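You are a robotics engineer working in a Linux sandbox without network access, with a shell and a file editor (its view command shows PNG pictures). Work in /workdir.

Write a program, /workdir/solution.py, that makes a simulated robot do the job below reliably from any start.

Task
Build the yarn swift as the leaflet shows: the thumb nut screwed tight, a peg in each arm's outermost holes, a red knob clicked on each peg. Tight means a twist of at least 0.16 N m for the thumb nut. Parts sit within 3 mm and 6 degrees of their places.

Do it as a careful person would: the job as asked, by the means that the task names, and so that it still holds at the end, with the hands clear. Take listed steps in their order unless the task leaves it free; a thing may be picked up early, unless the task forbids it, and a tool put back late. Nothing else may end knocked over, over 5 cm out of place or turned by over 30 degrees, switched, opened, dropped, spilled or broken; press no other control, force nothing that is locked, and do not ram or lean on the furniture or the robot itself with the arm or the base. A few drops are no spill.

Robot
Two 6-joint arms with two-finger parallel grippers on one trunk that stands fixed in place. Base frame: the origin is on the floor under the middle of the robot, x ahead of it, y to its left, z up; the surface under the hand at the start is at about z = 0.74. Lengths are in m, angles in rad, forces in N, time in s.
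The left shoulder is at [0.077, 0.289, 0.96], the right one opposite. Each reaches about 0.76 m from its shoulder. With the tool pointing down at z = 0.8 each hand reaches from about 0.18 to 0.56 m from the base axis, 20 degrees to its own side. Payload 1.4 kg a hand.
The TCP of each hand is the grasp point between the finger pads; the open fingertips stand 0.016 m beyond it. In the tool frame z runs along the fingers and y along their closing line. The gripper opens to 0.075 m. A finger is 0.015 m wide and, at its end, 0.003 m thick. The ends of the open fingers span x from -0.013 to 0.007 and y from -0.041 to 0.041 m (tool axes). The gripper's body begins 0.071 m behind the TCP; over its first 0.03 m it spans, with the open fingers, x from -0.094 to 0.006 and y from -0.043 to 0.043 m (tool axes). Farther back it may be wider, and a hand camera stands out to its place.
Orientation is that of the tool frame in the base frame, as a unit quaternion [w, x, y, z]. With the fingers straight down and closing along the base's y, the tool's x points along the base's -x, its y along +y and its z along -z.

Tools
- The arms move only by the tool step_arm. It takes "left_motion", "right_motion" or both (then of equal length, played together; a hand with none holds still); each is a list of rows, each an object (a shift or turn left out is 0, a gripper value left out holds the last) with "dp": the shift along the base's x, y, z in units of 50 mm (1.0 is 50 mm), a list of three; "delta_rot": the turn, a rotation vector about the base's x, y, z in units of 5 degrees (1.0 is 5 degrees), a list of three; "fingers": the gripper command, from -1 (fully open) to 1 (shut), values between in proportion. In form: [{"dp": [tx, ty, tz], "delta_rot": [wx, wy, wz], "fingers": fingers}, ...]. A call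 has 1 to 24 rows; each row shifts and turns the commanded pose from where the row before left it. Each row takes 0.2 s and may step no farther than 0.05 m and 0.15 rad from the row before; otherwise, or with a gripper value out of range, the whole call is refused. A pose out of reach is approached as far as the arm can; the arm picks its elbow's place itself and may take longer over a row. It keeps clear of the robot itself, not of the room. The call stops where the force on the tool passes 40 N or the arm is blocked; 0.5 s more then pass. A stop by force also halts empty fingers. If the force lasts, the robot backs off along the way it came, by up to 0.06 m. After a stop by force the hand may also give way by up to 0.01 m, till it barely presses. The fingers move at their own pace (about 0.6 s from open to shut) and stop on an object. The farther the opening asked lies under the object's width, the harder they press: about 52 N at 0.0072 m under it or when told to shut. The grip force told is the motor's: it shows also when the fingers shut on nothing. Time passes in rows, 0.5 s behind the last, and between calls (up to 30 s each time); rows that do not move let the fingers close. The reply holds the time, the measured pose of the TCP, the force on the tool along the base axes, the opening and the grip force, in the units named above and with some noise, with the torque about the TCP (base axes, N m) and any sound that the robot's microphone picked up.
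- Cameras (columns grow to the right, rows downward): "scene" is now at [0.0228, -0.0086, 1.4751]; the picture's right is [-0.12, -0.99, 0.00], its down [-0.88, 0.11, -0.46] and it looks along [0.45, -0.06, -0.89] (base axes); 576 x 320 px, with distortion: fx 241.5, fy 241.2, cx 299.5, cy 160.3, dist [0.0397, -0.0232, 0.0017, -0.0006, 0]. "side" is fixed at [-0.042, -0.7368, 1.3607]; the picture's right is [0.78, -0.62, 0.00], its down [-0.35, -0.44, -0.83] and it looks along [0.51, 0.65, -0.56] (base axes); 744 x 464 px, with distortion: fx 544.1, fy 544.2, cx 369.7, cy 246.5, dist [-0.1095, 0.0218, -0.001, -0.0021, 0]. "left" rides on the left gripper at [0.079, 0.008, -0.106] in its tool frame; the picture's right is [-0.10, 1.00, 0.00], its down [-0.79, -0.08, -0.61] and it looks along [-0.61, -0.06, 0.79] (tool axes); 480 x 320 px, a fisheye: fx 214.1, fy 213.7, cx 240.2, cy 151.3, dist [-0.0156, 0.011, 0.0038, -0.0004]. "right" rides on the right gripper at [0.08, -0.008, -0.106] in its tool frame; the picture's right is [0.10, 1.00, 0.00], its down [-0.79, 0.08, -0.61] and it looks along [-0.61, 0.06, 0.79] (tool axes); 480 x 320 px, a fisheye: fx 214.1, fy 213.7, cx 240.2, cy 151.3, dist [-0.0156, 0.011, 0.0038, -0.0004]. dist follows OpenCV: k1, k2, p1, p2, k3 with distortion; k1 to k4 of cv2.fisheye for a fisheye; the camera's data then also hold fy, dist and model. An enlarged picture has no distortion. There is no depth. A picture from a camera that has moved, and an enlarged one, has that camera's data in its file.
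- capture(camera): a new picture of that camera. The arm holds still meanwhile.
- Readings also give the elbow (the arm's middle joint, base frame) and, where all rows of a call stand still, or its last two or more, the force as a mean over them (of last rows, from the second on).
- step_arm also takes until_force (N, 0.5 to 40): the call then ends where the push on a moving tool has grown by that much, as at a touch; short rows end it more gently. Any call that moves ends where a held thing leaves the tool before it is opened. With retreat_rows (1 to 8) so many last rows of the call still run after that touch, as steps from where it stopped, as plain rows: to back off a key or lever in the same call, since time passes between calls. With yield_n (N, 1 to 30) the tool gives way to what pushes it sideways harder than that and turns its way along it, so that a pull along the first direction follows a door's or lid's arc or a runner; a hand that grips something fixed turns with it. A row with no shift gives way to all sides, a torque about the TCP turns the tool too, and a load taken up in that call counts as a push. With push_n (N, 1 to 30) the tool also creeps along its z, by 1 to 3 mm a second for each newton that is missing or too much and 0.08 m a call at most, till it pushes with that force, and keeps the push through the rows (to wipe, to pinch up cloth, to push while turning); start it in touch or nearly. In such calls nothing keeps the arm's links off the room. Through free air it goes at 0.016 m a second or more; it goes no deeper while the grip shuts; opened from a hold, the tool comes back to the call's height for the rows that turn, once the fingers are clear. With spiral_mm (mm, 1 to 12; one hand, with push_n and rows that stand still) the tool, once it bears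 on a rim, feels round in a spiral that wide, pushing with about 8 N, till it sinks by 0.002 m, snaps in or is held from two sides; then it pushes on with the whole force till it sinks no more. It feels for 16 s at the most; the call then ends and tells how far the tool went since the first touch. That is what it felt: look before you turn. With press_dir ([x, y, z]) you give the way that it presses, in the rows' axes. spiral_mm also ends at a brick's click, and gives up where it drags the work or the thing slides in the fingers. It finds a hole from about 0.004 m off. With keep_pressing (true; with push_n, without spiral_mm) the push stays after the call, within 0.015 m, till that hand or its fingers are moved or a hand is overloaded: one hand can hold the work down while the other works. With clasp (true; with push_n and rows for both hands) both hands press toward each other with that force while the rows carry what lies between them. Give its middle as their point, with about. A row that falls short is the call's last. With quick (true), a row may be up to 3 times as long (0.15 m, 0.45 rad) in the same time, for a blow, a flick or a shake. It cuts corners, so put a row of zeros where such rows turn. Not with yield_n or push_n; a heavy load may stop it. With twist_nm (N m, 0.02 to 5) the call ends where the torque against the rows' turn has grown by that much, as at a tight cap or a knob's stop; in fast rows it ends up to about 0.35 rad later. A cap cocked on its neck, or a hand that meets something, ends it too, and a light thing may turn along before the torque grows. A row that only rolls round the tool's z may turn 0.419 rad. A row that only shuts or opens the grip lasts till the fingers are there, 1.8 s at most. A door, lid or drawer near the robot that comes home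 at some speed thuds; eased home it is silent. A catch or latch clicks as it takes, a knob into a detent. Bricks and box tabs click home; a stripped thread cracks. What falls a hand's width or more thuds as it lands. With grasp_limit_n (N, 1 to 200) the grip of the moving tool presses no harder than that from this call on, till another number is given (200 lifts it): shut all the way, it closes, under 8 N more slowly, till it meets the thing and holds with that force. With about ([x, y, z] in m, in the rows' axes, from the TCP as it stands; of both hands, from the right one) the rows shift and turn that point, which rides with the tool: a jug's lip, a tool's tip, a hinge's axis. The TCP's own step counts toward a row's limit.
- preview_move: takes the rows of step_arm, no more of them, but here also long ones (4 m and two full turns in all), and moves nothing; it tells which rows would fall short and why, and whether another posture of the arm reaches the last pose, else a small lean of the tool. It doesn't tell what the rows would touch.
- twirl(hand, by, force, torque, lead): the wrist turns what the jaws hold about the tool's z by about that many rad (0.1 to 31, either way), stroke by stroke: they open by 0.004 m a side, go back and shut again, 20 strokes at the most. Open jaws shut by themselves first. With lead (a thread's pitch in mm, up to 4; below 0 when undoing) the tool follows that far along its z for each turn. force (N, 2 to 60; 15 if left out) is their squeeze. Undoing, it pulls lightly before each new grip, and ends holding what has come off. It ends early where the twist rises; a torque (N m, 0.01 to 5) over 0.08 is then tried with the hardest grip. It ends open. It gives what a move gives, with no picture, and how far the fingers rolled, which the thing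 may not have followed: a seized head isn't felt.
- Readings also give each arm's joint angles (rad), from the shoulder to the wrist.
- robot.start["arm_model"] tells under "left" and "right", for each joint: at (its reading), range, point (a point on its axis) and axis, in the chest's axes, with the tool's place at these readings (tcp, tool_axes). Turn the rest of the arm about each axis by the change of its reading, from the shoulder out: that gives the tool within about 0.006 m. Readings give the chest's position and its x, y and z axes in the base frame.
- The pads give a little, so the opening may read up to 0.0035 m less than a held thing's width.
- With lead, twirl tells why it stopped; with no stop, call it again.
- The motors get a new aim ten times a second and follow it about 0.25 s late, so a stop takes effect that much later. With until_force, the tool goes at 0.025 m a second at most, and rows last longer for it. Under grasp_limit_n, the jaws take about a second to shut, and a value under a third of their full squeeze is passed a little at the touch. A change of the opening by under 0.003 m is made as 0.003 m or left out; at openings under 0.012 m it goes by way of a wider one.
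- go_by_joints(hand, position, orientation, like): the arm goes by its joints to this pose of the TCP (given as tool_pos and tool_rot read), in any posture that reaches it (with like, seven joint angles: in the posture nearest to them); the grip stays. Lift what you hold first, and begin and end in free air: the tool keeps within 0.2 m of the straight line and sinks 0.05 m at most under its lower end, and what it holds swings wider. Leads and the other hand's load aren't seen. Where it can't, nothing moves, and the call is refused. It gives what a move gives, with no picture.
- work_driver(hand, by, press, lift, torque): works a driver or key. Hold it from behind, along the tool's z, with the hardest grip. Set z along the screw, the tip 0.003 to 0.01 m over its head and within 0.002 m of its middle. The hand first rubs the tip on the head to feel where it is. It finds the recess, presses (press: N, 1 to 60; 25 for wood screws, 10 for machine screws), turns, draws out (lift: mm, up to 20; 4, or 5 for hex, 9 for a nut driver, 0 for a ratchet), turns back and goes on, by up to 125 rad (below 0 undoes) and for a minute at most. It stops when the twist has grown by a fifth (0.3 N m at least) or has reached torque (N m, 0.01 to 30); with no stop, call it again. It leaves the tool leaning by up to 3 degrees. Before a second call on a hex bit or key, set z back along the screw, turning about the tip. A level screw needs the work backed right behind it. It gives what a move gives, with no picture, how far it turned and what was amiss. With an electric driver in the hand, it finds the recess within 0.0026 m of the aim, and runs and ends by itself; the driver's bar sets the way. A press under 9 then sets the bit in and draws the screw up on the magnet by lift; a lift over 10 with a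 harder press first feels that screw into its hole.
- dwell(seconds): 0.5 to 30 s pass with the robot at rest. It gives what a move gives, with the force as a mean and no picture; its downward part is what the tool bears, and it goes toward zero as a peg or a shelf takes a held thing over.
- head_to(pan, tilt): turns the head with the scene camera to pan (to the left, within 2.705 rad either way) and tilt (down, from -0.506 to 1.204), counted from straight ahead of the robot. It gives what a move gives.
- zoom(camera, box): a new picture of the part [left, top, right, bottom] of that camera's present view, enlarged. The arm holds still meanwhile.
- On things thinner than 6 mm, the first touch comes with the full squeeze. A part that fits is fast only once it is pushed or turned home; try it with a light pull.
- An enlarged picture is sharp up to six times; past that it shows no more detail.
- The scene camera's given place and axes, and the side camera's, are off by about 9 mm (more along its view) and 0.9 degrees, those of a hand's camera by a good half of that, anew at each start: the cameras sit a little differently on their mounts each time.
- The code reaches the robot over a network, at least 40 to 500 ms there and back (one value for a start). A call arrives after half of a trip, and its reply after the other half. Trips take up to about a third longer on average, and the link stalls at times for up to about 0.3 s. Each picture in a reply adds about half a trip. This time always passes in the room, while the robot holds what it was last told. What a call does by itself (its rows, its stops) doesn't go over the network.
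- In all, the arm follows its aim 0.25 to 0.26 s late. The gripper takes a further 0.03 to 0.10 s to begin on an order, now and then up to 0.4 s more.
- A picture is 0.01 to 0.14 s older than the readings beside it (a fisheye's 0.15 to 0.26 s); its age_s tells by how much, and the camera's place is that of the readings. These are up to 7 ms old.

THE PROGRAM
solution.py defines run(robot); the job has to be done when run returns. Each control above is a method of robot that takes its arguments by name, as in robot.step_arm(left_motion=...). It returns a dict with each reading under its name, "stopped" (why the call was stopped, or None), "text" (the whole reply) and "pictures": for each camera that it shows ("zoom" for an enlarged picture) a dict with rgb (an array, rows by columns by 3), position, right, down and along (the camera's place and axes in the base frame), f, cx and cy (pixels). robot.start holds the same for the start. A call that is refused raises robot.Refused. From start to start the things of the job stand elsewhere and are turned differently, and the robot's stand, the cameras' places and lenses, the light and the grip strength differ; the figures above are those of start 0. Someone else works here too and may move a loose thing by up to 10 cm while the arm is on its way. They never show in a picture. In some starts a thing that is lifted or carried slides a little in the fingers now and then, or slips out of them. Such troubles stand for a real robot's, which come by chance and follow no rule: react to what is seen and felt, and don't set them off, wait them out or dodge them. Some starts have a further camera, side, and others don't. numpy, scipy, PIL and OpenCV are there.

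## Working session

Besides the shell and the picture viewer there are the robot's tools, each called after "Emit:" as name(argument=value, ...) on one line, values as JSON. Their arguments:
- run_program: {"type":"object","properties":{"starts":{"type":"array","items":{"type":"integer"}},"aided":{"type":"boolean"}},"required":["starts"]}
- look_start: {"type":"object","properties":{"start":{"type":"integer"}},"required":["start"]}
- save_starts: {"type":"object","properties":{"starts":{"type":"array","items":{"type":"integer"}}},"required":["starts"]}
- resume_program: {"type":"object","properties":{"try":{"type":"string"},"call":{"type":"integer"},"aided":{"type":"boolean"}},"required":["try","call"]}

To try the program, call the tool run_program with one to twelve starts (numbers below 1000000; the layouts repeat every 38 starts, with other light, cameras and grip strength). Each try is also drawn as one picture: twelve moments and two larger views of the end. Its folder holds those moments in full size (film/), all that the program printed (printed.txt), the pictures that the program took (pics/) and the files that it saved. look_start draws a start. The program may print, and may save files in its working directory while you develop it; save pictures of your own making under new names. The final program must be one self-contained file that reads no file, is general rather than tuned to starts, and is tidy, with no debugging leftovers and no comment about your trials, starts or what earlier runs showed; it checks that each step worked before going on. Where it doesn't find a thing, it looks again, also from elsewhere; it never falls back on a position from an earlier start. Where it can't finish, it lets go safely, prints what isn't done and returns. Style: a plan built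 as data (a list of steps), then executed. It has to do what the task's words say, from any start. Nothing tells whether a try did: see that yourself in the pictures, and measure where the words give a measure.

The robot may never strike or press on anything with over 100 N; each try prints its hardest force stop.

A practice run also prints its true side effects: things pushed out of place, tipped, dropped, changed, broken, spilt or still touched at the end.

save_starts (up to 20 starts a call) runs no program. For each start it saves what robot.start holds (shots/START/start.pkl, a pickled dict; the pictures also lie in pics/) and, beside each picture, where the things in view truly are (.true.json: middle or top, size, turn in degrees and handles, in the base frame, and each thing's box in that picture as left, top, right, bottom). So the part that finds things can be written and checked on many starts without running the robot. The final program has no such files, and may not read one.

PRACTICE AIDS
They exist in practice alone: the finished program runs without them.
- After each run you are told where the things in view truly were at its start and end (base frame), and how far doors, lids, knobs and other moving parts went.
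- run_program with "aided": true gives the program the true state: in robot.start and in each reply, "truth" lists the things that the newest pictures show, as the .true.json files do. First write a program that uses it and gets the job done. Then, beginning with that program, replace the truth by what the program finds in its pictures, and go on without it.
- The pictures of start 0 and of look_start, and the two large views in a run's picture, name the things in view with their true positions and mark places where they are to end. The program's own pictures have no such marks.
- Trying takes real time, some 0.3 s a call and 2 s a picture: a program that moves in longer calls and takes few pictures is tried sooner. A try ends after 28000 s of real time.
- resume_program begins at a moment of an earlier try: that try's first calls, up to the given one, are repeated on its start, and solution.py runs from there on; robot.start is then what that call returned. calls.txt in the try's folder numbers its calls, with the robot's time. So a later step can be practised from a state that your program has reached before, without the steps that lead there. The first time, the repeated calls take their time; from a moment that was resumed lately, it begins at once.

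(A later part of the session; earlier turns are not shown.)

Emit:
run_program(starts=[20,21,22,23,24,25,26,27,40,41,83,46])

```text
start 20: the program ran to its end; ended at 1119 s after 711 calls; force stops 0; side effects: none; picture: runs/048_start20/film.png
truly, at the start (base frame, m): cross foot middle [0.505, 0.245, 0.758], turned -88.0 degrees; swift spacer middle [0.398, 0.3, 0.766], turned 102.0 degrees; thrust washer middle [0.425, 0.16, 0.76], turned -90.0 degrees; swift arm middle [0.575, 0.185, 0.758], turned -90.0 degrees; swift arm middle [0.575, -0.245, 0.758], turned -90.0 degrees; swift peg middle [0.49, -0.263, 0.796], turned -90.0 degrees; swift peg middle [0.49, -0.308, 0.796], turned -90.0 degrees; swift peg middle [0.49, -0.353, 0.796], turned -90.0 degrees; swift peg middle [0.49, -0.398, 0.796], turned -90.0 degrees; thumb nut middle [0.275, 0.2, 0.753], turned 64.0 degrees; peg knob middle [0.322, -0.407, 0.759], turned 102.0 degrees; peg knob middle [0.273, -0.259, 0.754], turned -97.0 degrees; peg knob middle [0.522, -0.192, 0.759], turned 115.0 degrees; peg knob middle [0.367, -0.399, 0.759], turned -147.0 degrees; swift foot middle [0.435, -0.03, 0.794], turned -45.0 degrees; swift project board middle [0.445, -0.03, 0.753], turned -90.0 degrees
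truly, at the end (base frame, m): cross foot middle [0.385, -0.027, 0.758], turned 51.0 degrees; swift spacer middle [0.386, -0.027, 0.784], turned 46.0 degrees; thrust washer middle [0.386, -0.027, 0.804], turned -89.0 degrees; swift arm middle [0.386, -0.028, 0.816], turned 141.0 degrees; swift arm middle [0.386, -0.028, 0.816], turned 49.0 degrees; swift peg middle [0.262, 0.074, 0.854], turned 115.0 degrees; swift peg middle [0.51, -0.129, 0.854], turned 153.0 degrees; swift peg middle [0.489, 0.094, 0.855], turned 122.0 degrees; swift peg middle [0.282, -0.149, 0.853], turned 151.0 degrees; thumb nut middle [0.385, -0.027, 0.836], turned -117.0 degrees; peg knob middle [0.51, -0.129, 0.901], turned 8.0 degrees; peg knob middle [0.262, 0.074, 0.901], turned -122.0 degrees; peg knob middle [0.281, -0.15, 0.9], turned -117.0 degrees; peg knob middle [0.489, 0.094, 0.902], turned 86.0 degrees; swift foot middle [0.385, -0.027, 0.794], turned -39.0 degrees
 252 the nut did not go in; once more
 711 The yarn swift is built.
 711 total calls 711 real 2032s cpu 113 {'head_to': 1, 'step_arm': 1575, 'capture': 113, 'zoom': 155}

start 21: the program ran to its end; ended at 1050 s after 671 calls; force stops 0; side effects: none; picture: runs/048_start21/film.png
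truly, at the start (base frame, m): cross foot middle [0.505, 0.345, 0.758], turned -88.0 degrees; swift spacer middle [0.391, 0.416, 0.766], turned 103.0 degrees; thrust washer middle [0.425, 0.26, 0.76], turned -90.0 degrees; swift arm middle [0.575, 0.285, 0.758], turned -90.0 degrees; swift arm middle [0.575, -0.145, 0.758], turned -90.0 degrees; swift peg middle [0.49, -0.163, 0.796], turned -90.0 degrees; swift peg middle [0.49, -0.208, 0.796], turned -90.0 degrees; swift peg middle [0.49, -0.253, 0.796], turned -90.0 degrees; swift peg middle [0.49, -0.298, 0.796], turned -90.0 degrees; thumb nut middle [0.302, 0.096, 0.758], turned 80.0 degrees; peg knob middle [0.283, -0.359, 0.75], turned 45.0 degrees; peg knob middle [0.41, -0.321, 0.759], turned 73.0 degrees; peg knob middle [0.273, -0.068, 0.754], turned -1.0 degrees; peg knob middle [0.336, -0.36, 0.75], turned 5.0 degrees; swift foot middle [0.435, 0.07, 0.794], turned -45.0 degrees; red jumper middle [0.483, -0.599, 0.767], its own corners (two of the hem, then the upper outer ends) [[0.492, -0.506, 0.745], [0.535, -0.711, 0.742], [0.472, -0.62, 0.741], [0.46, -0.607, 0.741]], the middle of its top edge [0.555, -0.624, 0.742], 15% lying open
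truly, at the end (base frame, m): cross foot middle [0.406, 0.087, 0.758], turned 32.0 degrees; swift spacer middle [0.406, 0.087, 0.784], turned 38.0 degrees; thrust washer middle [0.406, 0.087, 0.804], turned -142.0 degrees; swift arm middle [0.407, 0.087, 0.816], turned 122.0 degrees; swift arm middle [0.407, 0.087, 0.816], turned 33.0 degrees; swift peg middle [0.322, 0.223, 0.854], turned 107.0 degrees; swift peg middle [0.491, -0.049, 0.854], turned 141.0 degrees; swift peg middle [0.273, -0.001, 0.855], turned -145.0 degrees; swift peg middle [0.541, 0.175, 0.853], turned 134.0 degrees; thumb nut middle [0.406, 0.087, 0.836], turned 67.0 degrees; peg knob middle [0.273, -0.001, 0.902], turned 159.0 degrees; peg knob middle [0.322, 0.223, 0.901], turned 39.0 degrees; peg knob middle [0.491, -0.049, 0.901], turned 144.0 degrees; peg knob middle [0.541, 0.175, 0.9], turned 67.0 degrees; red jumper middle [0.483, -0.599, 0.767], its own corners (two of the hem, then the upper outer ends) [[0.492, -0.506, 0.745], [0.535, -0.711, 0.742], [0.472, -0.62, 0.741], [0.46, -0.607, 0.741]], the middle of its top edge [0.555, -0.624, 0.742], 15% lying open; swift foot middle [0.406, 0.087, 0.794], turned -59.0 degrees
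 671 The yarn swift is built.
 671 total calls 671 real 1959s cpu 105 {'head_to': 1, 'step_arm': 1517, 'capture': 112, 'zoom': 145}

start 22: the program ran to its end; ended at 1008 s after 652 calls; force stops 0; side effects: none; picture: runs/048_start22/film.png
truly, at the start (base frame, m): cross foot middle [0.455, 0.195, 0.758], turned -88.0 degrees; swift spacer middle [0.299, 0.083, 0.766], turned 113.0 degrees; thrust washer middle [0.375, 0.11, 0.76], turned -90.0 degrees; swift arm middle [0.525, 0.135, 0.758], turned -90.0 degrees; swift arm middle [0.525, -0.295, 0.758], turned -90.0 degrees; swift peg middle [0.44, -0.313, 0.796], turned -90.0 degrees; swift peg middle [0.44, -0.358, 0.796], turned -90.0 degrees; swift peg middle [0.44, -0.403, 0.796], turned -90.0 degrees; swift peg middle [0.44, -0.448, 0.796], turned -90.0 degrees; thumb nut middle [0.237, 0.209, 0.758], turned -118.0 degrees; peg knob middle [0.255, -0.276, 0.759], turned 80.0 degrees; peg knob middle [0.571, -0.434, 0.75], turned 97.0 degrees; peg knob middle [0.401, -0.283, 0.759], turned 13.0 degrees; peg knob middle [0.421, -0.243, 0.759], turned 88.0 degrees; swift foot middle [0.385, -0.08, 0.794], turned -45.0 degrees; swift project board middle [0.395, -0.08, 0.753], turned -90.0 degrees
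truly, at the end (base frame, m): cross foot middle [0.365, -0.063, 0.758], turned 59.0 degrees; swift spacer middle [0.365, -0.063, 0.784], turned 79.0 degrees; thrust washer middle [0.365, -0.063, 0.804], turned -102.0 degrees; swift arm middle [0.364, -0.063, 0.816], turned 148.0 degrees; swift arm middle [0.364, -0.063, 0.816], turned -120.0 degrees; swift peg middle [0.444, 0.075, 0.855], turned 15.0 degrees; swift peg middle [0.284, -0.202, 0.853], turned 167.0 degrees; swift peg middle [0.227, 0.02, 0.854], turned 121.0 degrees; swift peg middle [0.501, -0.147, 0.854], turned 178.0 degrees; thumb nut middle [0.365, -0.063, 0.836], turned 113.0 degrees; peg knob middle [0.444, 0.075, 0.902], turned -35.0 degrees; peg knob middle [0.227, 0.02, 0.901], turned 169.0 degrees; peg knob middle [0.501, -0.147, 0.901], turned 125.0 degrees; peg knob middle [0.283, -0.202, 0.9], turned -118.0 degrees; swift project board middle [0.395, -0.08, 0.753], turned -90.0 degrees; swift foot middle [0.365, -0.063, 0.794], turned -32.0 degrees
 652 The yarn swift is built.
 652 total calls 652 real 1857s cpu 97 {'head_to': 1, 'step_arm': 1444, 'capture': 105, 'zoom': 138}

start 23: the program ran to its end; ended at 1086 s after 689 calls; force stops 0; side effects: none; picture: runs/048_start23/film.png
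truly, at the start (base frame, m): cross foot middle [0.505, 0.195, 0.758], turned -88.0 degrees; swift spacer middle [0.348, 0.085, 0.766], turned -178.0 degrees; thrust washer middle [0.425, 0.11, 0.76], turned -90.0 degrees; swift arm middle [0.579, 0.116, 0.758], turned 93.0 degrees; swift arm middle [0.575, -0.295, 0.758], turned -90.0 degrees; swift peg middle [0.49, -0.312, 0.796], turned -90.0 degrees; swift peg middle [0.49, -0.357, 0.796], turned -90.0 degrees; swift peg middle [0.49, -0.402, 0.796], turned -90.0 degrees; swift peg middle [0.49, -0.447, 0.796], turned -90.0 degrees; thumb nut middle [0.331, 0.193, 0.758], turned -32.0 degrees; peg knob middle [0.507, -0.209, 0.759], turned 43.0 degrees; peg knob middle [0.405, -0.25, 0.759], turned -73.0 degrees; peg knob middle [0.34, -0.218, 0.759], turned 117.0 degrees; peg knob middle [0.271, -0.11, 0.75], turned -25.0 degrees; swift foot middle [0.435, -0.08, 0.794], turned -45.0 degrees; swift project board middle [0.445, -0.08, 0.753], turned -90.0 degrees
truly, at the end (base frame, m): cross foot middle [0.409, -0.07, 0.758], turned -69.0 degrees; swift spacer middle [0.41, -0.07, 0.784], turned 149.0 degrees; thrust washer middle [0.41, -0.07, 0.804], turned -79.0 degrees; swift arm middle [0.41, -0.07, 0.816], turned 20.0 degrees; swift arm middle [0.41, -0.07, 0.816], turned 111.0 degrees; swift peg middle [0.259, -0.125, 0.854], turned -171.0 degrees; swift peg middle [0.561, -0.016, 0.854], turned -102.0 degrees; swift peg middle [0.352, 0.079, 0.855], turned -127.0 degrees; swift peg middle [0.468, -0.22, 0.853], turned -125.0 degrees; thumb nut middle [0.409, -0.07, 0.836], turned -69.0 degrees; peg knob middle [0.468, -0.22, 0.9], turned -151.0 degrees; peg knob middle [0.259, -0.125, 0.901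], turned 174.0 degrees; peg knob middle [0.561, -0.016, 0.901], turned 26.0 degrees; peg knob middle [0.352, 0.078, 0.902], turned 0.0 degrees; swift foot middle [0.409, -0.07, 0.794], turned 20.0 degrees; swift project board middle [0.445, -0.08, 0.753], turned -90.0 degrees
 230 put the thumb nut on the bolt: the nut has left the fingers
 689 The yarn swift is built.
 689 total calls 689 real 1991s cpu 133 {'head_to': 1, 'step_arm': 1514, 'capture': 106, 'zoom': 164}

start 24: the program ran to its end; ended at 1014 s after 616 calls; force stops 0; side effects: none; picture: runs/048_start24/film.png
truly, at the start (base frame, m): cross foot middle [0.455, 0.245, 0.758], turned -88.0 degrees; swift spacer middle [0.251, 0.01, 0.766], turned -2.0 degrees; thrust washer middle [0.375, 0.16, 0.76], turned -90.0 degrees; swift arm middle [0.545, 0.252, 0.758], turned 93.0 degrees; swift arm middle [0.525, -0.245, 0.758], turned -90.0 degrees; swift peg middle [0.44, -0.263, 0.796], turned -90.0 degrees; swift peg middle [0.44, -0.308, 0.796], turned -90.0 degrees; swift peg middle [0.44, -0.353, 0.796], turned -90.0 degrees; swift peg middle [0.44, -0.398, 0.796], turned -90.0 degrees; thumb nut middle [0.249, 0.184, 0.758], turned 150.0 degrees; peg knob middle [0.343, -0.367, 0.759], turned 105.0 degrees; peg knob middle [0.248, -0.215, 0.759], turned 144.0 degrees; peg knob middle [0.317, -0.248, 0.759], turned 5.0 degrees; peg knob middle [0.222, -0.35, 0.75], turned -136.0 degrees; swift foot middle [0.385, -0.03, 0.794], turned -45.0 degrees; swift project board middle [0.395, -0.03, 0.753], turned -90.0 degrees
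truly, at the end (base frame, m): cross foot middle [0.388, -0.028, 0.758], turned -146.0 degrees; swift spacer middle [0.388, -0.028, 0.784], turned -51.0 degrees; thrust washer middle [0.389, -0.028, 0.804], turned -96.0 degrees; swift arm middle [0.388, -0.028, 0.816], turned -56.0 degrees; swift arm middle [0.388, -0.028, 0.816], turned 33.0 degrees; swift peg middle [0.253, -0.115, 0.853], turned 68.0 degrees; swift peg middle [0.522, 0.059, 0.855], turned 137.0 degrees; swift peg middle [0.477, -0.161, 0.854], turned 155.0 degrees; swift peg middle [0.299, 0.105, 0.854], turned 126.0 degrees; thumb nut middle [0.388, -0.028, 0.836], turned 84.0 degrees; peg knob middle [0.522, 0.059, 0.902], turned -12.0 degrees; peg knob middle [0.299, 0.105, 0.901], turned 66.0 degrees; peg knob middle [0.477, -0.161, 0.901], turned -14.0 degrees; peg knob middle [0.253, -0.115, 0.9], turned -89.0 degrees; red jumper middle [0.433, -0.699, 0.767], its own corners (two of the hem, then the upper outer ends) [[0.442, -0.606, 0.745], [0.485, -0.811, 0.742], [0.422, -0.72, 0.741], [0.41, -0.707, 0.741]], the middle of its top edge [0.505, -0.724, 0.742], 15% lying open
 616 The yarn swift is built.
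 616 total calls 616 real 1889s cpu 96 {'head_to': 1, 'step_arm': 1490, 'capture': 102, 'zoom': 136}

start 25: the program ran to its end; ended at 1595 s after 878 calls; force stops 0; side effects: none; picture: runs/048_start25/film.png
truly, at the start (base frame, m): cross foot middle [0.555, 0.345, 0.758], turned -88.0 degrees; swift spacer middle [0.363, 0.243, 0.766], turned -139.0 degrees; thrust washer middle [0.475, 0.26, 0.76], turned -90.0 degrees; swift arm middle [0.625, 0.285, 0.758], turned -90.0 degrees; swift arm middle [0.625, -0.145, 0.758], turned -90.0 degrees; swift peg middle [0.54, -0.163, 0.796], turned -90.0 degrees; swift peg middle [0.54, -0.208, 0.796], turned -90.0 degrees; swift peg middle [0.54, -0.253, 0.796], turned -90.0 degrees; swift peg middle [0.54, -0.298, 0.796], turned -90.0 degrees; thumb nut middle [0.316, 0.095, 0.754], turned -95.0 degrees; peg knob middle [0.496, -0.235, 0.759], turned 95.0 degrees; peg knob middle [0.442, -0.086, 0.759], turned 139.0 degrees; peg knob middle [0.482, -0.354, 0.75], turned 139.0 degrees; peg knob middle [0.324, -0.002, 0.754], turned 19.0 degrees; swift foot middle [0.485, 0.07, 0.794], turned -45.0 degrees; swift project board middle [0.495, 0.07, 0.753], turned -90.0 degrees
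truly, at the end (base frame, m): cross foot middle [0.455, 0.104, 0.758], turned 41.0 degrees; swift spacer middle [0.455, 0.104, 0.784], turned -115.0 degrees; thrust washer middle [0.455, 0.104, 0.804], turned -115.0 degrees; swift arm middle [0.454, 0.104, 0.816], turned 130.0 degrees; swift arm middle [0.454, 0.104, 0.816], turned -142.0 degrees; swift peg middle [0.557, -0.019, 0.854], turned -81.0 degrees; swift peg middle [0.352, 0.227, 0.854], turned -49.0 degrees; swift peg middle [0.58, 0.203, 0.855], turned 25.0 degrees; swift peg middle [0.328, 0.005, 0.853], turned -38.0 degrees; thumb nut middle [0.455, 0.104, 0.836], turned -93.0 degrees; peg knob middle [0.58, 0.203, 0.902], turned -52.0 degrees; peg knob middle [0.557, -0.019, 0.901], turned -114.0 degrees; peg knob middle [0.352, 0.227, 0.901], turned 177.0 degrees; peg knob middle [0.328, 0.005, 0.9], turned 106.0 degrees; swift foot middle [0.455, 0.104, 0.794], turned -50.0 degrees; red jumper middle [0.533, -0.599, 0.767], its own corners (two of the hem, then the upper outer ends) [[0.542, -0.506, 0.745], [0.585, -0.711, 0.742], [0.522, -0.62, 0.741], [0.51, -0.607, 0.741]], the middle of its top edge [0.605, -0.624, 0.742], 15% lying open
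  39 clear the room for the swift: the nut has left the fingers
 131 the spacer did not go in; once more
 151 the spacer did not go in; once more
 165 the spacer did not go in; once more
 188 the spacer did not go in; once more
 189 put the spacer on the bolt: the spacer does not go in
 261 put the arm with its notch up on the bolt: the lower arm has left the fingers
 878 The yarn swift is built.
 878 total calls 878 real 2631s cpu 148 {'head_to': 1, 'step_arm': 2043, 'capture': 153, 'zoom': 212}

start 26: the program ran to its end; ended at 1581 s after 757 calls; force stops 0; side effects: none; picture: runs/048_start26/film.png
truly, at the start (base frame, m): cross foot middle [0.455, 0.195, 0.758], turned -88.0 degrees; swift spacer middle [0.307, 0.099, 0.766], turned -69.0 degrees; thrust washer middle [0.375, 0.11, 0.76], turned -90.0 degrees; swift arm middle [0.526, 0.216, 0.758], turned -97.0 degrees; swift arm middle [0.525, -0.295, 0.758], turned -90.0 degrees; swift peg middle [0.44, -0.313, 0.796], turned -90.0 degrees; swift peg middle [0.44, -0.358, 0.796], turned -90.0 degrees; swift peg middle [0.44, -0.403, 0.796], turned -90.0 degrees; swift peg middle [0.44, -0.448, 0.796], turned -90.0 degrees; thumb nut middle [0.396, 0.246, 0.758], turned -33.0 degrees; peg knob middle [0.241, -0.083, 0.759], turned 154.0 degrees; peg knob middle [0.292, -0.212, 0.759], turned 105.0 degrees; peg knob middle [0.323, -0.328, 0.759], turned 158.0 degrees; peg knob middle [0.393, -0.224, 0.759], turned 122.0 degrees; swift foot middle [0.385, -0.08, 0.794], turned -45.0 degrees; swift project board middle [0.395, -0.08, 0.753], turned -90.0 degrees
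truly, at the end (base frame, m): cross foot middle [0.378, -0.066, 0.758], turned -153.0 degrees; swift spacer middle [0.378, -0.065, 0.784], turned -95.0 degrees; thrust washer middle [0.379, -0.066, 0.804], turned -93.0 degrees; swift arm middle [0.378, -0.065, 0.816], turned 23.0 degrees; swift arm middle [0.378, -0.065, 0.816], turned 114.0 degrees; swift peg middle [0.303, 0.034, 0.756], turned -4.0 degrees; swift peg middle [0.444, -0.211, 0.855], turned 167.0 degrees; swift peg middle [0.311, 0.081, 0.853], turned 117.0 degrees; swift peg middle [0.23, -0.128, 0.854], turned 170.0 degrees; thumb nut middle [0.378, -0.066, 0.836], turned -157.0 degrees; peg knob middle [0.444, -0.211, 0.902], turned -6.0 degrees; peg knob middle [0.35, -0.437, 0.759], turned 37.0 degrees; peg knob middle [0.323, -0.328, 0.759], turned 158.0 degrees; peg knob middle [0.393, -0.224, 0.759], turned 122.0 degrees; swift project board middle [0.395, -0.08, 0.753], turned -90.0 degrees; swift foot middle [0.378, -0.066, 0.794], turned 116.0 degrees
 545 click knob 2 onto a peg: the knob has turned in the fingers, or its place has
 576 the knob did not go in; once more
 579 click knob 2 onto a peg: the peg is not where it was
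 601 push peg 4 into an outermost hole: no hand can take the peg
 613 push peg 4 into an outermost hole: no hand can take the peg
 654 push peg 4 into an outermost hole: no hand can take the peg
 682 push peg 4 into an outermost hole: no hand can take the peg
 727 push peg 4 into an outermost hole: the peg is not where it was
 753 push peg 4 into an outermost hole: no hand can take the peg
 757 Not done: push peg 4 into an outermost hole; click knob 1 onto a peg; click knob 2 onto a peg; click knob 3 onto a peg; click knob 4 onto a peg; turn the arms into line with the feet; take the hands a
 757 total calls 757 real 3163s cpu 980 {'head_to': 1, 'step_arm': 1806, 'capture': 126, 'zoom': 155}

start 27: the program ran to its end; ended at 1271 s after 653 calls; force stops 0; side effects: none; picture: runs/048_start27/film.png
truly, at the start (base frame, m): cross foot middle [0.555, 0.295, 0.758], turned -88.0 degrees; swift spacer middle [0.463, 0.342, 0.766], turned -103.0 degrees; thrust washer middle [0.475, 0.21, 0.76], turned -90.0 degrees; swift arm middle [0.625, 0.235, 0.758], turned -90.0 degrees; swift arm middle [0.625, -0.195, 0.758], turned -90.0 degrees; swift peg middle [0.54, -0.213, 0.796], turned -90.0 degrees; swift peg middle [0.54, -0.258, 0.796], turned -90.0 degrees; swift peg middle [0.54, -0.303, 0.796], turned -90.0 degrees; swift peg middle [0.54, -0.348, 0.796], turned -90.0 degrees; thumb nut middle [0.404, 0.218, 0.758], turned 81.0 degrees; peg knob middle [0.32, 0.03, 0.75], turned 129.0 degrees; peg knob middle [0.434, -0.123, 0.759], turned 65.0 degrees; peg knob middle [0.436, -0.383, 0.759], turned -113.0 degrees; peg knob middle [0.463, -0.196, 0.759], turned -105.0 degrees; red jumper middle [0.533, -0.649, 0.767], its own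 corners (two of the hem, then the upper outer ends) [[0.542, -0.556, 0.745], [0.585, -0.761, 0.742], [0.522, -0.67, 0.741], [0.51, -0.657, 0.741]], the middle of its top edge [0.605, -0.674, 0.742], 15% lying open
truly, at the end (base frame, m): cross foot middle [0.455, 0.059, 0.758], turned 26.0 degrees; swift spacer middle [0.456, 0.059, 0.784], turned -153.0 degrees; thrust washer middle [0.456, 0.059, 0.804], turned -153.0 degrees; swift arm middle [0.455, 0.059, 0.816], turned 115.0 degrees; swift arm middle [0.455, 0.059, 0.816], turned 26.0 degrees; swift peg middle [0.387, 0.205, 0.854], turned 103.0 degrees; swift peg middle [0.523, -0.086, 0.854], turned 148.0 degrees; swift peg middle [0.598, 0.13, 0.855], turned 134.0 degrees; swift peg middle [0.311, -0.012, 0.853], turned -150.0 degrees; thumb nut middle [0.455, 0.059, 0.836], turned 40.0 degrees; peg knob middle [0.522, -0.086, 0.901], turned 88.0 degrees; peg knob middle [0.598, 0.13, 0.902], turned 28.0 degrees; peg knob middle [0.311, -0.012, 0.9], turned -45.0 degrees; peg knob middle [0.387, 0.205, 0.901], turned -153.0 degrees
truly, parts that move: second right window handle turns from 0 (shut) to 90 (open) degrees: 0 at the start, 0 to 0 on the way, 0 at the end
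 653 The yarn swift is built.
 653 total calls 653 real 2220s cpu 124 {'head_to': 1, 'step_arm': 1731, 'capture': 127, 'zoom': 170}

start 40: the program ran to its end; ended at 1029 s after 668 calls; force stops 0; side effects: none; picture: runs/048_start40/film.png
truly, at the start (base frame, m): cross foot middle [0.505, 0.295, 0.758], turned -88.0 degrees; swift spacer middle [0.37, 0.16, 0.766], turned -90.0 degrees; thrust washer middle [0.425, 0.21, 0.76], turned -90.0 degrees; swift arm middle [0.575, 0.235, 0.758], turned -90.0 degrees; swift arm middle [0.575, -0.195, 0.758], turned -90.0 degrees; swift peg middle [0.49, -0.213, 0.796], turned -90.0 degrees; swift peg middle [0.49, -0.258, 0.796], turned -90.0 degrees; swift peg middle [0.49, -0.303, 0.796], turned -90.0 degrees; swift peg middle [0.49, -0.348, 0.796], turned -90.0 degrees; thumb nut middle [0.291, 0.227, 0.758], turned 99.0 degrees; peg knob middle [0.306, -0.039, 0.759], turned -17.0 degrees; peg knob middle [0.517, -0.124, 0.759], turned -103.0 degrees; peg knob middle [0.307, -0.325, 0.759], turned -17.0 degrees; peg knob middle [0.393, -0.404, 0.75], turned 138.0 degrees; swift foot middle [0.435, 0.02, 0.794], turned -45.0 degrees; swift project board middle [0.445, 0.02, 0.753], turned -90.0 degrees
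truly, at the end (base frame, m): cross foot middle [0.404, 0.049, 0.758], turned -120.0 degrees; swift spacer middle [0.404, 0.049, 0.784], turned -106.0 degrees; thrust washer middle [0.404, 0.049, 0.804], turned -107.0 degrees; swift arm middle [0.403, 0.049, 0.816], turned 151.0 degrees; swift arm middle [0.403, 0.049, 0.816], turned 62.0 degrees; swift peg middle [0.263, 0.127, 0.854], turned 108.0 degrees; swift peg middle [0.328, -0.093, 0.853], turned 63.0 degrees; swift peg middle [0.478, 0.19, 0.855], turned 133.0 degrees; swift peg middle [0.543, -0.03, 0.854], turned 150.0 degrees; thumb nut middle [0.404, 0.049, 0.836], turned 19.0 degrees; peg knob middle [0.263, 0.127, 0.901], turned 79.0 degrees; peg knob middle [0.328, -0.094, 0.9], turned 26.0 degrees; peg knob middle [0.478, 0.19, 0.902], turned -153.0 degrees; peg knob middle [0.543, -0.03, 0.901], turned -7.0 degrees; swift foot middle [0.404, 0.049, 0.794], turned -29.0 degrees; red jumper middle [0.483, -0.649, 0.767], its own corners (two of the hem, then the upper outer ends) [[0.492, -0.556, 0.745], [0.535, -0.761, 0.742], [0.472, -0.67, 0.741], [0.46, -0.657, 0.741]], the middle of its top edge [0.555, -0.674, 0.742], 15% lying open
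 668 The yarn swift is built.
 668 total calls 668 real 1925s cpu 106 {'head_to': 1, 'step_arm': 1509, 'capture': 104, 'zoom': 135}

start 41: the program ran to its end; ended at 1063 s after 655 calls; force stops 0; side effects: none; picture: runs/048_start41/film.png
truly, at the start (base frame, m): cross foot middle [0.555, 0.145, 0.758], turned -88.0 degrees; swift spacer middle [0.387, 0.103, 0.766], turned -34.0 degrees; thrust washer middle [0.475, 0.06, 0.76], turned -90.0 degrees; swift arm middle [0.625, 0.085, 0.758], turned -90.0 degrees; swift arm middle [0.625, -0.345, 0.758], turned -90.0 degrees; swift peg middle [0.54, -0.363, 0.796], turned -90.0 degrees; swift peg middle [0.54, -0.408, 0.796], turned -90.0 degrees; swift peg middle [0.54, -0.453, 0.796], turned -90.0 degrees; swift peg middle [0.54, -0.498, 0.796], turned -90.0 degrees; thumb nut middle [0.483, 0.222, 0.758], turned 75.0 degrees; peg knob middle [0.556, -0.318, 0.759], turned 123.0 degrees; peg knob middle [0.456, -0.505, 0.759], turned -114.0 degrees; peg knob middle [0.504, -0.513, 0.759], turned 120.0 degrees; peg knob middle [0.488, -0.457, 0.759], turned -42.0 degrees; second right window handle middle [0.142, 0.529, 1.327], turned to 0.0 degrees (shut 0.0, open 90.0)
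truly, at the end (base frame, m): cross foot middle [0.439, -0.125, 0.758], turned -67.0 degrees; swift spacer middle [0.439, -0.125, 0.784], turned -63.0 degrees; thrust washer middle [0.439, -0.126, 0.804], turned -107.0 degrees; swift arm middle [0.439, -0.125, 0.816], turned 25.0 degrees; swift arm middle [0.439, -0.125, 0.816], turned -65.0 degrees; swift peg middle [0.585, -0.059, 0.854], turned 21.0 degrees; swift peg middle [0.293, -0.192, 0.854], turned 54.0 degrees; swift peg middle [0.507, -0.27, 0.855], turned -34.0 degrees; swift peg middle [0.37, 0.02, 0.853], turned 57.0 degrees; thumb nut middle [0.439, -0.125, 0.836], turned 64.0 degrees; peg knob middle [0.37, 0.02, 0.9], turned 117.0 degrees; peg knob middle [0.293, -0.192, 0.901], turned 44.0 degrees; peg knob middle [0.585, -0.059, 0.901], turned -113.0 degrees; peg knob middle [0.507, -0.269, 0.902], turned 95.0 degrees; second right window handle middle [0.142, 0.529, 1.327], turned to 0.0 degrees (shut 0.0, open 90.0); swift foot middle [0.439, -0.125, 0.794], turned 22.0 degrees
truly, parts that move: second right window handle turns from 0 (shut) to 90 (open) degrees: 0 at the start, 0 to 0 on the way, 0 at the end
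 655 The yarn swift is built.
 655 total calls 655 real 1988s cpu 102 {'head_to': 1, 'step_arm': 1549, 'capture': 108, 'zoom': 152}

start 83: the program ran to its end; ended at 1207 s after 609 calls; force stops 0; side effects: none; picture: runs/048_start83/film.png
truly, at the start (base frame, m): cross foot middle [0.405, 0.245, 0.758], turned -88.0 degrees; swift spacer middle [0.32, 0.331, 0.766], turned -127.0 degrees; thrust washer middle [0.325, 0.16, 0.76], turned -90.0 degrees; swift arm middle [0.475, 0.185, 0.758], turned -90.0 degrees; swift arm middle [0.475, -0.245, 0.758], turned -90.0 degrees; swift peg middle [0.39, -0.263, 0.796], turned -90.0 degrees; swift peg middle [0.39, -0.308, 0.796], turned -90.0 degrees; swift peg middle [0.39, -0.353, 0.796], turned -90.0 degrees; swift peg middle [0.39, -0.398, 0.796], turned -90.0 degrees; thumb nut middle [0.239, 0.242, 0.758], turned -170.0 degrees; peg knob middle [0.525, -0.303, 0.75], turned 86.0 degrees; peg knob middle [0.413, -0.218, 0.759], turned 14.0 degrees; peg knob middle [0.229, -0.248, 0.759], turned 38.0 degrees; peg knob middle [0.253, -0.177, 0.759], turned -149.0 degrees; swift foot middle [0.335, -0.03, 0.794], turned -45.0 degrees; swift project board middle [0.345, -0.03, 0.753], turned -90.0 degrees
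truly, at the end (base frame, m): cross foot middle [0.36, -0.03, 0.758], turned -1.0 degrees; swift spacer middle [0.36, -0.029, 0.784], turned -149.0 degrees; thrust washer middle [0.361, -0.03, 0.804], turned -125.0 degrees; swift arm middle [0.36, -0.03, 0.816], turned -95.0 degrees; swift arm middle [0.361, -0.03, 0.816], turned 175.0 degrees; swift peg middle [0.173, 0.144, 0.053], turned -66.0 degrees; swift peg middle [0.375, 0.13, 0.854], turned -83.0 degrees; swift peg middle [0.52, -0.044, 0.853], turned -107.0 degrees; swift peg middle [0.346, -0.189, 0.854], turned -51.0 degrees; thumb nut middle [0.36, -0.03, 0.836], turned 149.0 degrees; peg knob middle [0.525, -0.303, 0.75], turned 86.0 degrees; peg knob middle [0.303, -0.39, 0.759], turned 6.0 degrees; peg knob middle [0.229, -0.248, 0.759], turned 38.0 degrees; peg knob middle [0.302, -0.273, 0.759], turned -148.0 degrees; red jumper middle [0.383, -0.699, 0.767], its own corners (two of the hem, then the upper outer ends) [[0.392, -0.606, 0.745], [0.435, -0.811, 0.742], [0.372, -0.72, 0.741], [0.36, -0.707, 0.741]], the middle of its top edge [0.455, -0.724, 0.742], 15% lying open; swift project board middle [0.345, -0.03, 0.753], turned -90.0 degrees
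 524 click knob 1 onto a peg: the peg is not where it was
 545 push peg 4 into an outermost hole: no hand can take the peg
 561 push peg 4 into an outermost hole: the peg is not where it was
 572 push peg 4 into an outermost hole: no hand can take the peg
 583 push peg 4 into an outermost hole: no hand can take the peg
 595 push peg 4 into an outermost hole: the peg is not where it was
 606 push peg 4 into an outermost hole: no hand can take the peg
 609 Not done: push peg 4 into an outermost hole; click knob 1 onto a peg; click knob 2 onto a peg; click knob 3 onto a peg; click knob 4 onto a peg; turn the arms into line with the feet; take the hands a
 609 total calls 609 real 2197s cpu 253 {'head_to': 1, 'step_arm': 1560, 'capture': 120, 'zoom': 172}

start 46: the program ran to its end; ended at 1240 s after 722 calls; force stops 0; side effects: none; picture: runs/048_start46/film.png
truly, at the start (base frame, m): cross foot middle [0.455, 0.345, 0.758], turned -88.0 degrees; swift spacer middle [0.226, 0.346, 0.764], turned 123.0 degrees; thrust washer middle [0.375, 0.26, 0.76], turned -90.0 degrees; swift arm middle [0.523, 0.249, 0.758], turned 91.0 degrees; swift arm middle [0.525, -0.145, 0.758], turned -90.0 degrees; swift peg middle [0.44, -0.163, 0.796], turned -90.0 degrees; swift peg middle [0.44, -0.208, 0.796], turned -90.0 degrees; swift peg middle [0.44, -0.253, 0.796], turned -90.0 degrees; swift peg middle [0.44, -0.298, 0.796], turned -90.0 degrees; thumb nut middle [0.392, 0.438, 0.758], turned 156.0 degrees; peg knob middle [0.244, -0.236, 0.759], turned -130.0 degrees; peg knob middle [0.24, 0.046, 0.759], turned 48.0 degrees; peg knob middle [0.48, -0.06, 0.759], turned 136.0 degrees; peg knob middle [0.479, -0.215, 0.759], turned 42.0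 degrees; swift foot middle [0.385, 0.07, 0.794], turned -45.0 degrees; swift project board middle [0.395, 0.07, 0.753], turned -90.0 degrees
truly, at the end (base frame, m): cross foot middle [0.383, 0.075, 0.758], turned -138.0 degrees; swift spacer middle [0.383, 0.075, 0.784], turned 167.0 degrees; thrust washer middle [0.384, 0.076, 0.804], turned -108.0 degrees; swift arm middle [0.383, 0.076, 0.816], turned 133.0 degrees; swift arm middle [0.383, 0.076, 0.816], turned -138.0 degrees; swift peg middle [0.493, -0.041, 0.854], turned -77.0 degrees; swift peg middle [0.501, 0.183, 0.855], turned 118.0 degrees; swift peg middle [0.274, 0.193, 0.854], turned -124.0 degrees; swift peg middle [0.264, -0.032, 0.853], turned -33.0 degrees; thumb nut middle [0.383, 0.075, 0.836], turned 99.0 degrees; peg knob middle [0.274, 0.193, 0.901], turned 156.0 degrees; peg knob middle [0.493, -0.041, 0.901], turned -174.0 degrees; peg knob middle [0.264, -0.032, 0.9], turned 76.0 degrees; peg knob middle [0.501, 0.183, 0.902], turned -106.0 degrees; red jumper middle [0.433, -0.599, 0.767], its own corners (two of the hem, then the upper outer ends) [[0.442, -0.506, 0.745], [0.485, -0.711, 0.742], [0.422, -0.62, 0.741], [0.41, -0.607, 0.741]], the middle of its top edge [0.505, -0.624, 0.742], 15% lying open; swift foot middle [0.383, 0.075, 0.794], turned -49.0 degrees
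 662 click knob 4 onto a peg: the knob lies the wrong way in the fingers
 722 The yarn swift is built.
 722 total calls 722 real 2226s cpu 112 {'head_to': 1, 'step_arm': 1740, 'capture': 135, 'zoom': 168}
```

```bash
cd /workdir; cat v.sh; W=190 ./v.sh 048_start83 478 526 | sed -E 's/\| (UA|foot|LA) [^|]*//g' | cut -c1-170
```

```text
#!/bin/bash
# v.sh RUN FROM TO [grep] : log lines for calls FROM..TO, free-body details shortened
d=$(ls -d /workdir/runs/$1*|head -1); f=$d/trace.txt; [ -f $f ] || f=$d/printed.txt
awk -v a=$2 -v b=$3 '{ if ($1 ~ /^[0-9]+$/) n=$1; if (n>=a && n<=b) print }' $f | sed -e 's/short of goal //' -e 's/lower arm/LA/g' -e 's/upper arm/UA/g' -e 's/cross foot/CF/g' | grep -E "${4:-.}" | cut -c1-${W:-220}
 479  look [-0.6 2.5 -2.1 -0.1 -0.6 -0.1] board 1.00 | peg [-3.2
#### done: push peg 3 into an outermost hole 32 calls
== checkpoint real 1611s call 479
 479 turn_arms 0.074 0.140
 479 take <c3.6 right peg@[401, -309, 752] pitch 28 along 0 roll 0 tilt 0>
 480  !! left {'heard': 'thud'}
 480  travel left [260, 370, 1010] off [3.8 1.2 -2.2 -0.1 -0.1 -0.3]
 481  travel right [381, -330, 858] off [0.9 -0.1 4.9 -0.6 -0.7 -0.5]
 481  inspect right peg@[401, -309, 752]
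 483   look [2.1 -3.7 2.3 -0.1 0.1 -0.1] board 0.89 | peg [0.9 -0.1 0 0 0 0.2] 0.97/141 
 485  trim 1 x [0.8 2.8 0.1 -0.1 -0.1 0.4] -> [0.3 -0.2 -0.5 0 0 -0.2] left 0.4
 486  grip 0.000 ->0.0125
 487  look [-0.5 -2.0 0.5 0.2 -0.1 -0.2] board 0.99 | peg [-0.2 -1.0 0 0 0 0] 0.92/38 
 487  forget peg@[402, -310, 752]
 488  -> take True
 488 insert right LA@[372, -28, 807] 
 489  travel right [385, 126, 908] off [3.8 -0.5 -1.2 0.1 0.5 -0.3]
 489  watcher right 
 490   travel left [360, 370, 1010] off [-4.7 -1.6 2.6 0 0.2 0.4]
 491   look [-1.4 1.1 1.5 0 0 0.1] board 0.87
 491  line_up right LA@[372, -28, 807]  0.015 left 0
 493   look [-1.1 4.2 -6.2 -0.4 0.1 -0.1] board 0.91 | peg [0.4 0.3 0.2 0.1 -0.4 0] 0.93/108  
 494   cross [-0.7 0.1 0.6 0 -0.4 0] 0.92/36  base 0.94/87  
 496   trim 2 x [6.9 -4.5 -9.5 0.6 0.7 -0.7] -> [-0.6 0.4 -0.4 0.9 0.2 0.6] left 1.0
 497   look [-1.3 -0.6 -1.1 -0.3 0.1 0.2] board 0.83 | peg [0 -0.1 0 -0.1 0 0] 0.96/51  
 498   cross [0.1 0.1 -0.2 -0.1 -0.4 0] 0.92/36  base 0.91/90  
 498   trim 0 x [0.6 0.7 1.1 1.0 0.6 0.5] -> [0.6 0.7 1.1 1.0 0.6 0.5] left 1.0
 499  soft  [1.1 -1.0 -0.8 -0.2 -0.1 -0.2] F [-4.4 -4.8 -0.2] tz 0.01 open 0.0125
 499  press_peg right  
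 500   soft  [-3.1 0.5 -4.3 -0.8 0.6 0.1] F [-6.7 -8.8 -0.6] tz -0.01 open 0.0125
 501   push 4 [-2.2 0.3 -1.6 -0.4 0.1 0.1] F [-3.2 -5.6 3.3] tz 0.07 open 0.0125
 502   press [0 0 -7.0] went [-0.2 -0.8 -3.4 -0.2 0.1 -0.1] F [3 4 10]
 503   soft  [2.8 -0.9 7.0 0 -0.6 0] F [4.2 6.7 -0.1] tz 0.01 open 0.0125
 503   -> press_peg True
 503  let_go right 0.060
 504   grip 0.026 ->0.0257
 507  look [3.1 0.6 0 0.2 0.4 0] board 0.90 | peg [-0.9 0.9 -0.6 0.2 0
#### done: push peg 4 into an outermost hole 28 calls
== checkpoint real 1698s call 507
 507 turn_arms 0.046 0.140
 507 take <c2.1 right knob@[425, -220, 749] pitch 4 along 0 roll 0 tilt 0>
 508  travel left [260, 370, 1010] off [3.6 0.4 -1.6 -0.1 -0.3 -0.4]
 509  travel right [420, -222, 818] off [-2.3 2.5 2.4 0.2 0.3 -0.2]
 509  inspect right knob@[425, -220, 749]
 511   look [1.9 -2.0 5.7 0.7 -0.2 -0.2] board 0.86 | knob [0 0 0 0 0 0] 0.00/80 
 511  -> take False
 511 turn_arms 0.046 0.140
 511 take <c2.2 right knob@[433, -125, 749] pitch 4 along 0 roll 0 tilt 0>
 512  travel right [428, -124, 818] off [-0.1 -1.3 2.9 0.2 0.4 -0.3]
 512  inspect right knob@[433, -125, 749]
 514   look [1.0 -0.6 -1.9 0.2 -0.1 -0.1] board 1.00 | knob [0.1 -0.1 0 0 0 0.5] 0.98/82 
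 516  trim 1 x [2.2 -2.1 0 -0.6 -0.4 -0.3] -> [-0.2 -0.3 -0.3 -0.1 0.1 0.1] left 0.2
 517  grip 0.000 ->0.0228
 518  look [-1.3 1.6 0.7 0 0 0.3] board 1.00 | knob [0 2.4 0 0 0 0.1] 0.92/13 
 518  forget knob@[433, -122, 749]
 519  -> take True
 519 insert right peg@[215, -13, 810] 
 520  travel right [213, -17, 939] off [1.4 -1.3 1.9 -0.4 -0.4 -0.6]
 520  watcher right 
 521   travel left [350, 240, 1030] off [-3.3 0 4.0 -0.2 0.2 0.3]
 522   look [4.0 0.6 -1.3 0.1 0.2 -0.2] board 0.84
 522  line_up right peg@[215, -13, 810]  0.007 left 0
 524   look [-1.7 3.2 -6.4 -0.5 -0.2 -0.5] board 0.97 | knob [0.7 0.1 1.4 0 -1.4 0] 0.98/66  
click knob 1 onto a peg: the peg is not where it was
 524 recover
 525  soft  [-0.3 0.9 0.6 0 0 0.1] F [0 -0.6 0.3] tz -0.04 open 0.0228
 526  soft  [0 1.7 0.1 0.1 0.1 0.1] F [1.7 0.5 -2.0] tz 0.01 open 0.0228
== checkpoint real 1758s call 526
```

```bash
cd /workdir && W=190 ./v.sh 048_start26 522 582 | sed -E 's/\| (UA|foot) [^|]*//g' | cut -c1-190
```

```text
 522   soft  [-0.7 -0.3 1.5 0 0.3 -0.1] F [-4.3 4.6 -1.7] tz -0.08 open 0.0227
 522   -> press_knob True
 522  let_go left 0.045
 523   grip 0.036 ->0.0356
 526  look [0.1 1.0 -0.4 0.3 0 0.1] board 0.93 | LA [0.1 0.1 0.2 -0.2 0.1 -1.1] 0.97/184  | peg [3.1 -1.6 0.1 0.2
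#### done: click knob 1 onto a peg 33 calls
== checkpoint real 1507s call 526
 526 turn_arms -0.007 0.140
 526 take <c2.5 right knob@[356, -435, 749] pitch 4 along 0 roll 0 tilt 0>
 527  travel left [260, 370, 1010] off [3.4 -0.8 -1.6 -0.4 -0.1 -0.1]
 529  grip 0.040 ->0.0400
 529  travel right [351, -433, 818] off [1.8 0.8 6.8 0 -0.6 0.4]
 529  inspect right knob@[356, -435, 749]
 531   look [1.7 2.7 0.7 0.8 0.1 0.6] board 0.98 | knob [-0.4 -0.3 0 0 0 -0.3] 1.00/82 
 532  trim 0 x [-0.8 0.1 -0.6 -0.1 0.2 -0.2] -> [-0.8 0.1 -0.6 -0.1 0.2 -0.2] left 0.4
 533  grip 0.000 ->0.0227
 534  look [0.5 0.6 0.2 -0.3 -0.1 0] board 1.00 | knob [0.2 0.1 0 0 0 -0.1] 0.96/26 
 534  forget knob@[356, -435, 749]
 535  -> take True
 535 insert right peg@[243, -139, 809] 
 536  travel right [242, -138, 938] off [4.6 -1.0 0.5 -0.9 -0.6 -0.3]
 536  watcher right 
 537   travel left [350, 240, 1030] off [-1.2 -0.1 -2.5 0.1 0.8 0.3]
 538   look [-1.1 2.6 0.1 -0.1 0 0.2] board 0.95
 538  line_up right peg@[243, -139, 809]  0.007 left 0
 540   look [-2.5 -1.3 -3.3 -0.3 0 -0.3] board 0.94 | knob [0.7 -0.1 -0.9 0 -0.8 0] 0.75/64  | LA [0.7 2.9 -0.2 0.2 -0.1 -0.2] 0.80/101  
 541   cross [0 0 0 0 0 0] 0.00/0  base 0.98/55  IGNORED
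 543   trim 2 x [7 4 -10 0 -1 -0] -> [-0.2 -0.2 -1.8 0.3 -0.8 0] left 0.9
 544   look [-0.7 0 0.5 -0.2 -0.1 0.2] board 1.00 | knob [1 0 2 0 -20 0] 0.71/42  | LA [-1.1 -1.3 0 -0.3 0.3 0.2] 0.82/83  
 545   cross [1.1 0.3 -3.7 0 0.8 0] 0.20/5  base 1.00/52  IGNORED
click knob 2 onto a peg: the knob has turned in the fingers, or its place has
 545 recover
 546  soft  [-0.2 -0.3 0.1 0 0 0] F [0.5 1.1 -0.9] tz 0.01 open 0.0227
 547  soft  [1.7 1.8 0.4 0 0 0] F [-0.3 -0.7 -2.2] tz -0.01 open 0.0227
== checkpoint real 1549s call 547
 548 travel left [260, 370, 1010] off [2.1 -0.9 3.9 0.2 -1.4 -0.2]
 549 travel right [360, -300, 1000] off [2.7 5.3 2.9 0.7 -0.7 0.6]
#### done: find the parts 5 calls
== checkpoint real 1560s call 552
 552 turn_arms -0.013 0.140
 552 insert right peg@[242, -136, 809] 
 553  travel right [245, -135, 936] off [0.4 -1.8 4.1 -0.5 0.4 0]
 553  watcher right 
 554   travel left [350, 240, 1030] off [-0.6 -0.5 -3.4 0.2 1.1 0.2]
 555   look [-0.3 0.8 -0.2 0 -0.1 0] board 0.97
 555  line_up right peg@[242, -136, 809]  0.007 left 0
 557   look [4.2 -0.6 -1.7 0.5 -0.2 -0.3] board 0.93 | knob [-0.1 -0.1 1.8 0 0.7 0] 0.86/64  | LA [1.7 -1.0 0.1 0.2 -0.4 0] 0.88/83  
 558   cross [0 0 0 0 0 0] 0.00/0  base 0.98/58  IGNORED
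 559   trim 1 x [-1 -1 -12 0 -1 0] -> [0.8 0.7 1.1 0 -1.2 0.4] left 1.0
 560   look [-1.0 0.3 0.4 0.2 0.2 -0.1] board 0.00 | knob [0 -0.1 0 0 0 0] 0.90/42  | LA [-1.0 -0.5 -0.1 -0.1 0.1 -0.3] 0.86/57  
 561   cross [0 0 0 0 0 0] 0.00/0  base 0.65/57  IGNORED
 562   trim 1 x [1.1 0.3 1.1 -0.3 -1.1 0.1] -> [0.4 0.4 0.2 -0.1 -0.9 1.6] left 0.6
 563   look [0.1 0.4 0.1 0 0 0.1] board 0.00 | knob [0 0 0.2 0 0.3 0] 0.83/42  | LA [0.3 -0.1 0 0.1 0 -0.1] 0.96/53  
 564   cross [0 0 0 0 0 0] 0.00/0  base 0.66/56  IGNORED
 565   trim 1 x [0.7 0.5 0 -0.4 -1.1 1.4] -> [0 -0.2 0.1 0.1 -1.2 3.0] left 0.5
 566   look [0.1 0.2 0.5 0 -0.1 0] board 0.00 | knob [0.1 0 -0.2 0 -0.4 0] 0.86/42  | LA [0.1 -1.8 0 -0.7 0.3 -0.5] 0.77/43  
 567   cross [0 0 0 0 0 0] 0.00/0  base 0.54/56  IGNORED
 567   trim 0 x [0.1 0.2 0.6 -0.4 -0.7 2.3] -> [0.1 0.2 0.6 -0.4 -0.7 2.3] left 0.3
 568  soft  [0.8 0.2 1.5 0.2 -0.4 -0.1] F [-2.0 -0.8 -0.3] tz -0.01 open 0.0227
 568  press_knob right  
 569   soft  [4.4 1.8 -9.2 0 -1.6 -0.1] F [4.0 2.0 6.0] tz -0.04 open 0.0227
 570   press [1.5 0.8 -7.8] went [0.2 -0.5 -3.6 -0.3 0.5 -0.3] F [-4 -1 11]
 571   press [2 1 -12] went [-0.2 0 -1.9 0 0.5 -0.2] F [-2 -0 15]
 572   press [3 1 -15] went [-0.4 0 -2.5 -0.4 0.5 -0.1] F [-3 0 19]
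 573   press [3 2 -18] went [-1.2 -0.1 -2.5 -0.5 0.7 -0.3] F [-3 -1 20]
 574   press [4 2 -21] went [-1.1 -0.6 -4.6 -0.6 1.0 -0.2] F [-4 -1 22]
 575   press [4 2 -23] went [64 18 -46 2 -15 -0] F [-0.3 1.1 1.6]
 576   soft  [-0.2 -0.5 -0.1 -0.1 0 -0.1] F [-0.5 0 1.5] tz 0.00 open 0.0227
 576   -> press_knob False
the knob did not go in; once more
 577  soft  [-0.6 0.8 0.1 -0.2 -0.2 -0.5] F [0.4 -0.6 -2.3] tz -0.01 open 0.0227
 577  line_up right peg@[243, -136, 809]  0.007 left -0.002
 579   look [1.6 -1.0 -0.6 -0.2 -0.1 -0.3] board 0.92 | knob [0.9 -0.1 -1.2 -0.1 -1.5 0.1] 0.67/63  | LA [-2.7 0 -0.1 1.1 -0.5 -9.0] 0.97/73  
click knob 2 onto a peg: the peg is not where it was
 579 recover
 580  soft  [-0.6 0.5 0.1 0 0.1 0.3] F [-1.1 0.9 0] tz -0.03 open 0.0227
 581  soft  [-0.6 0.4 -0.7 -0.1 0.2 0] F [0.1 0.5 -2.4] tz -0.01 open 0.0227
== checkpoint real 1651s call 581
 582 travel left [260, 370, 1010] off [3.5 -0.9 3.0 0.1 -1.7 -0.2]
```

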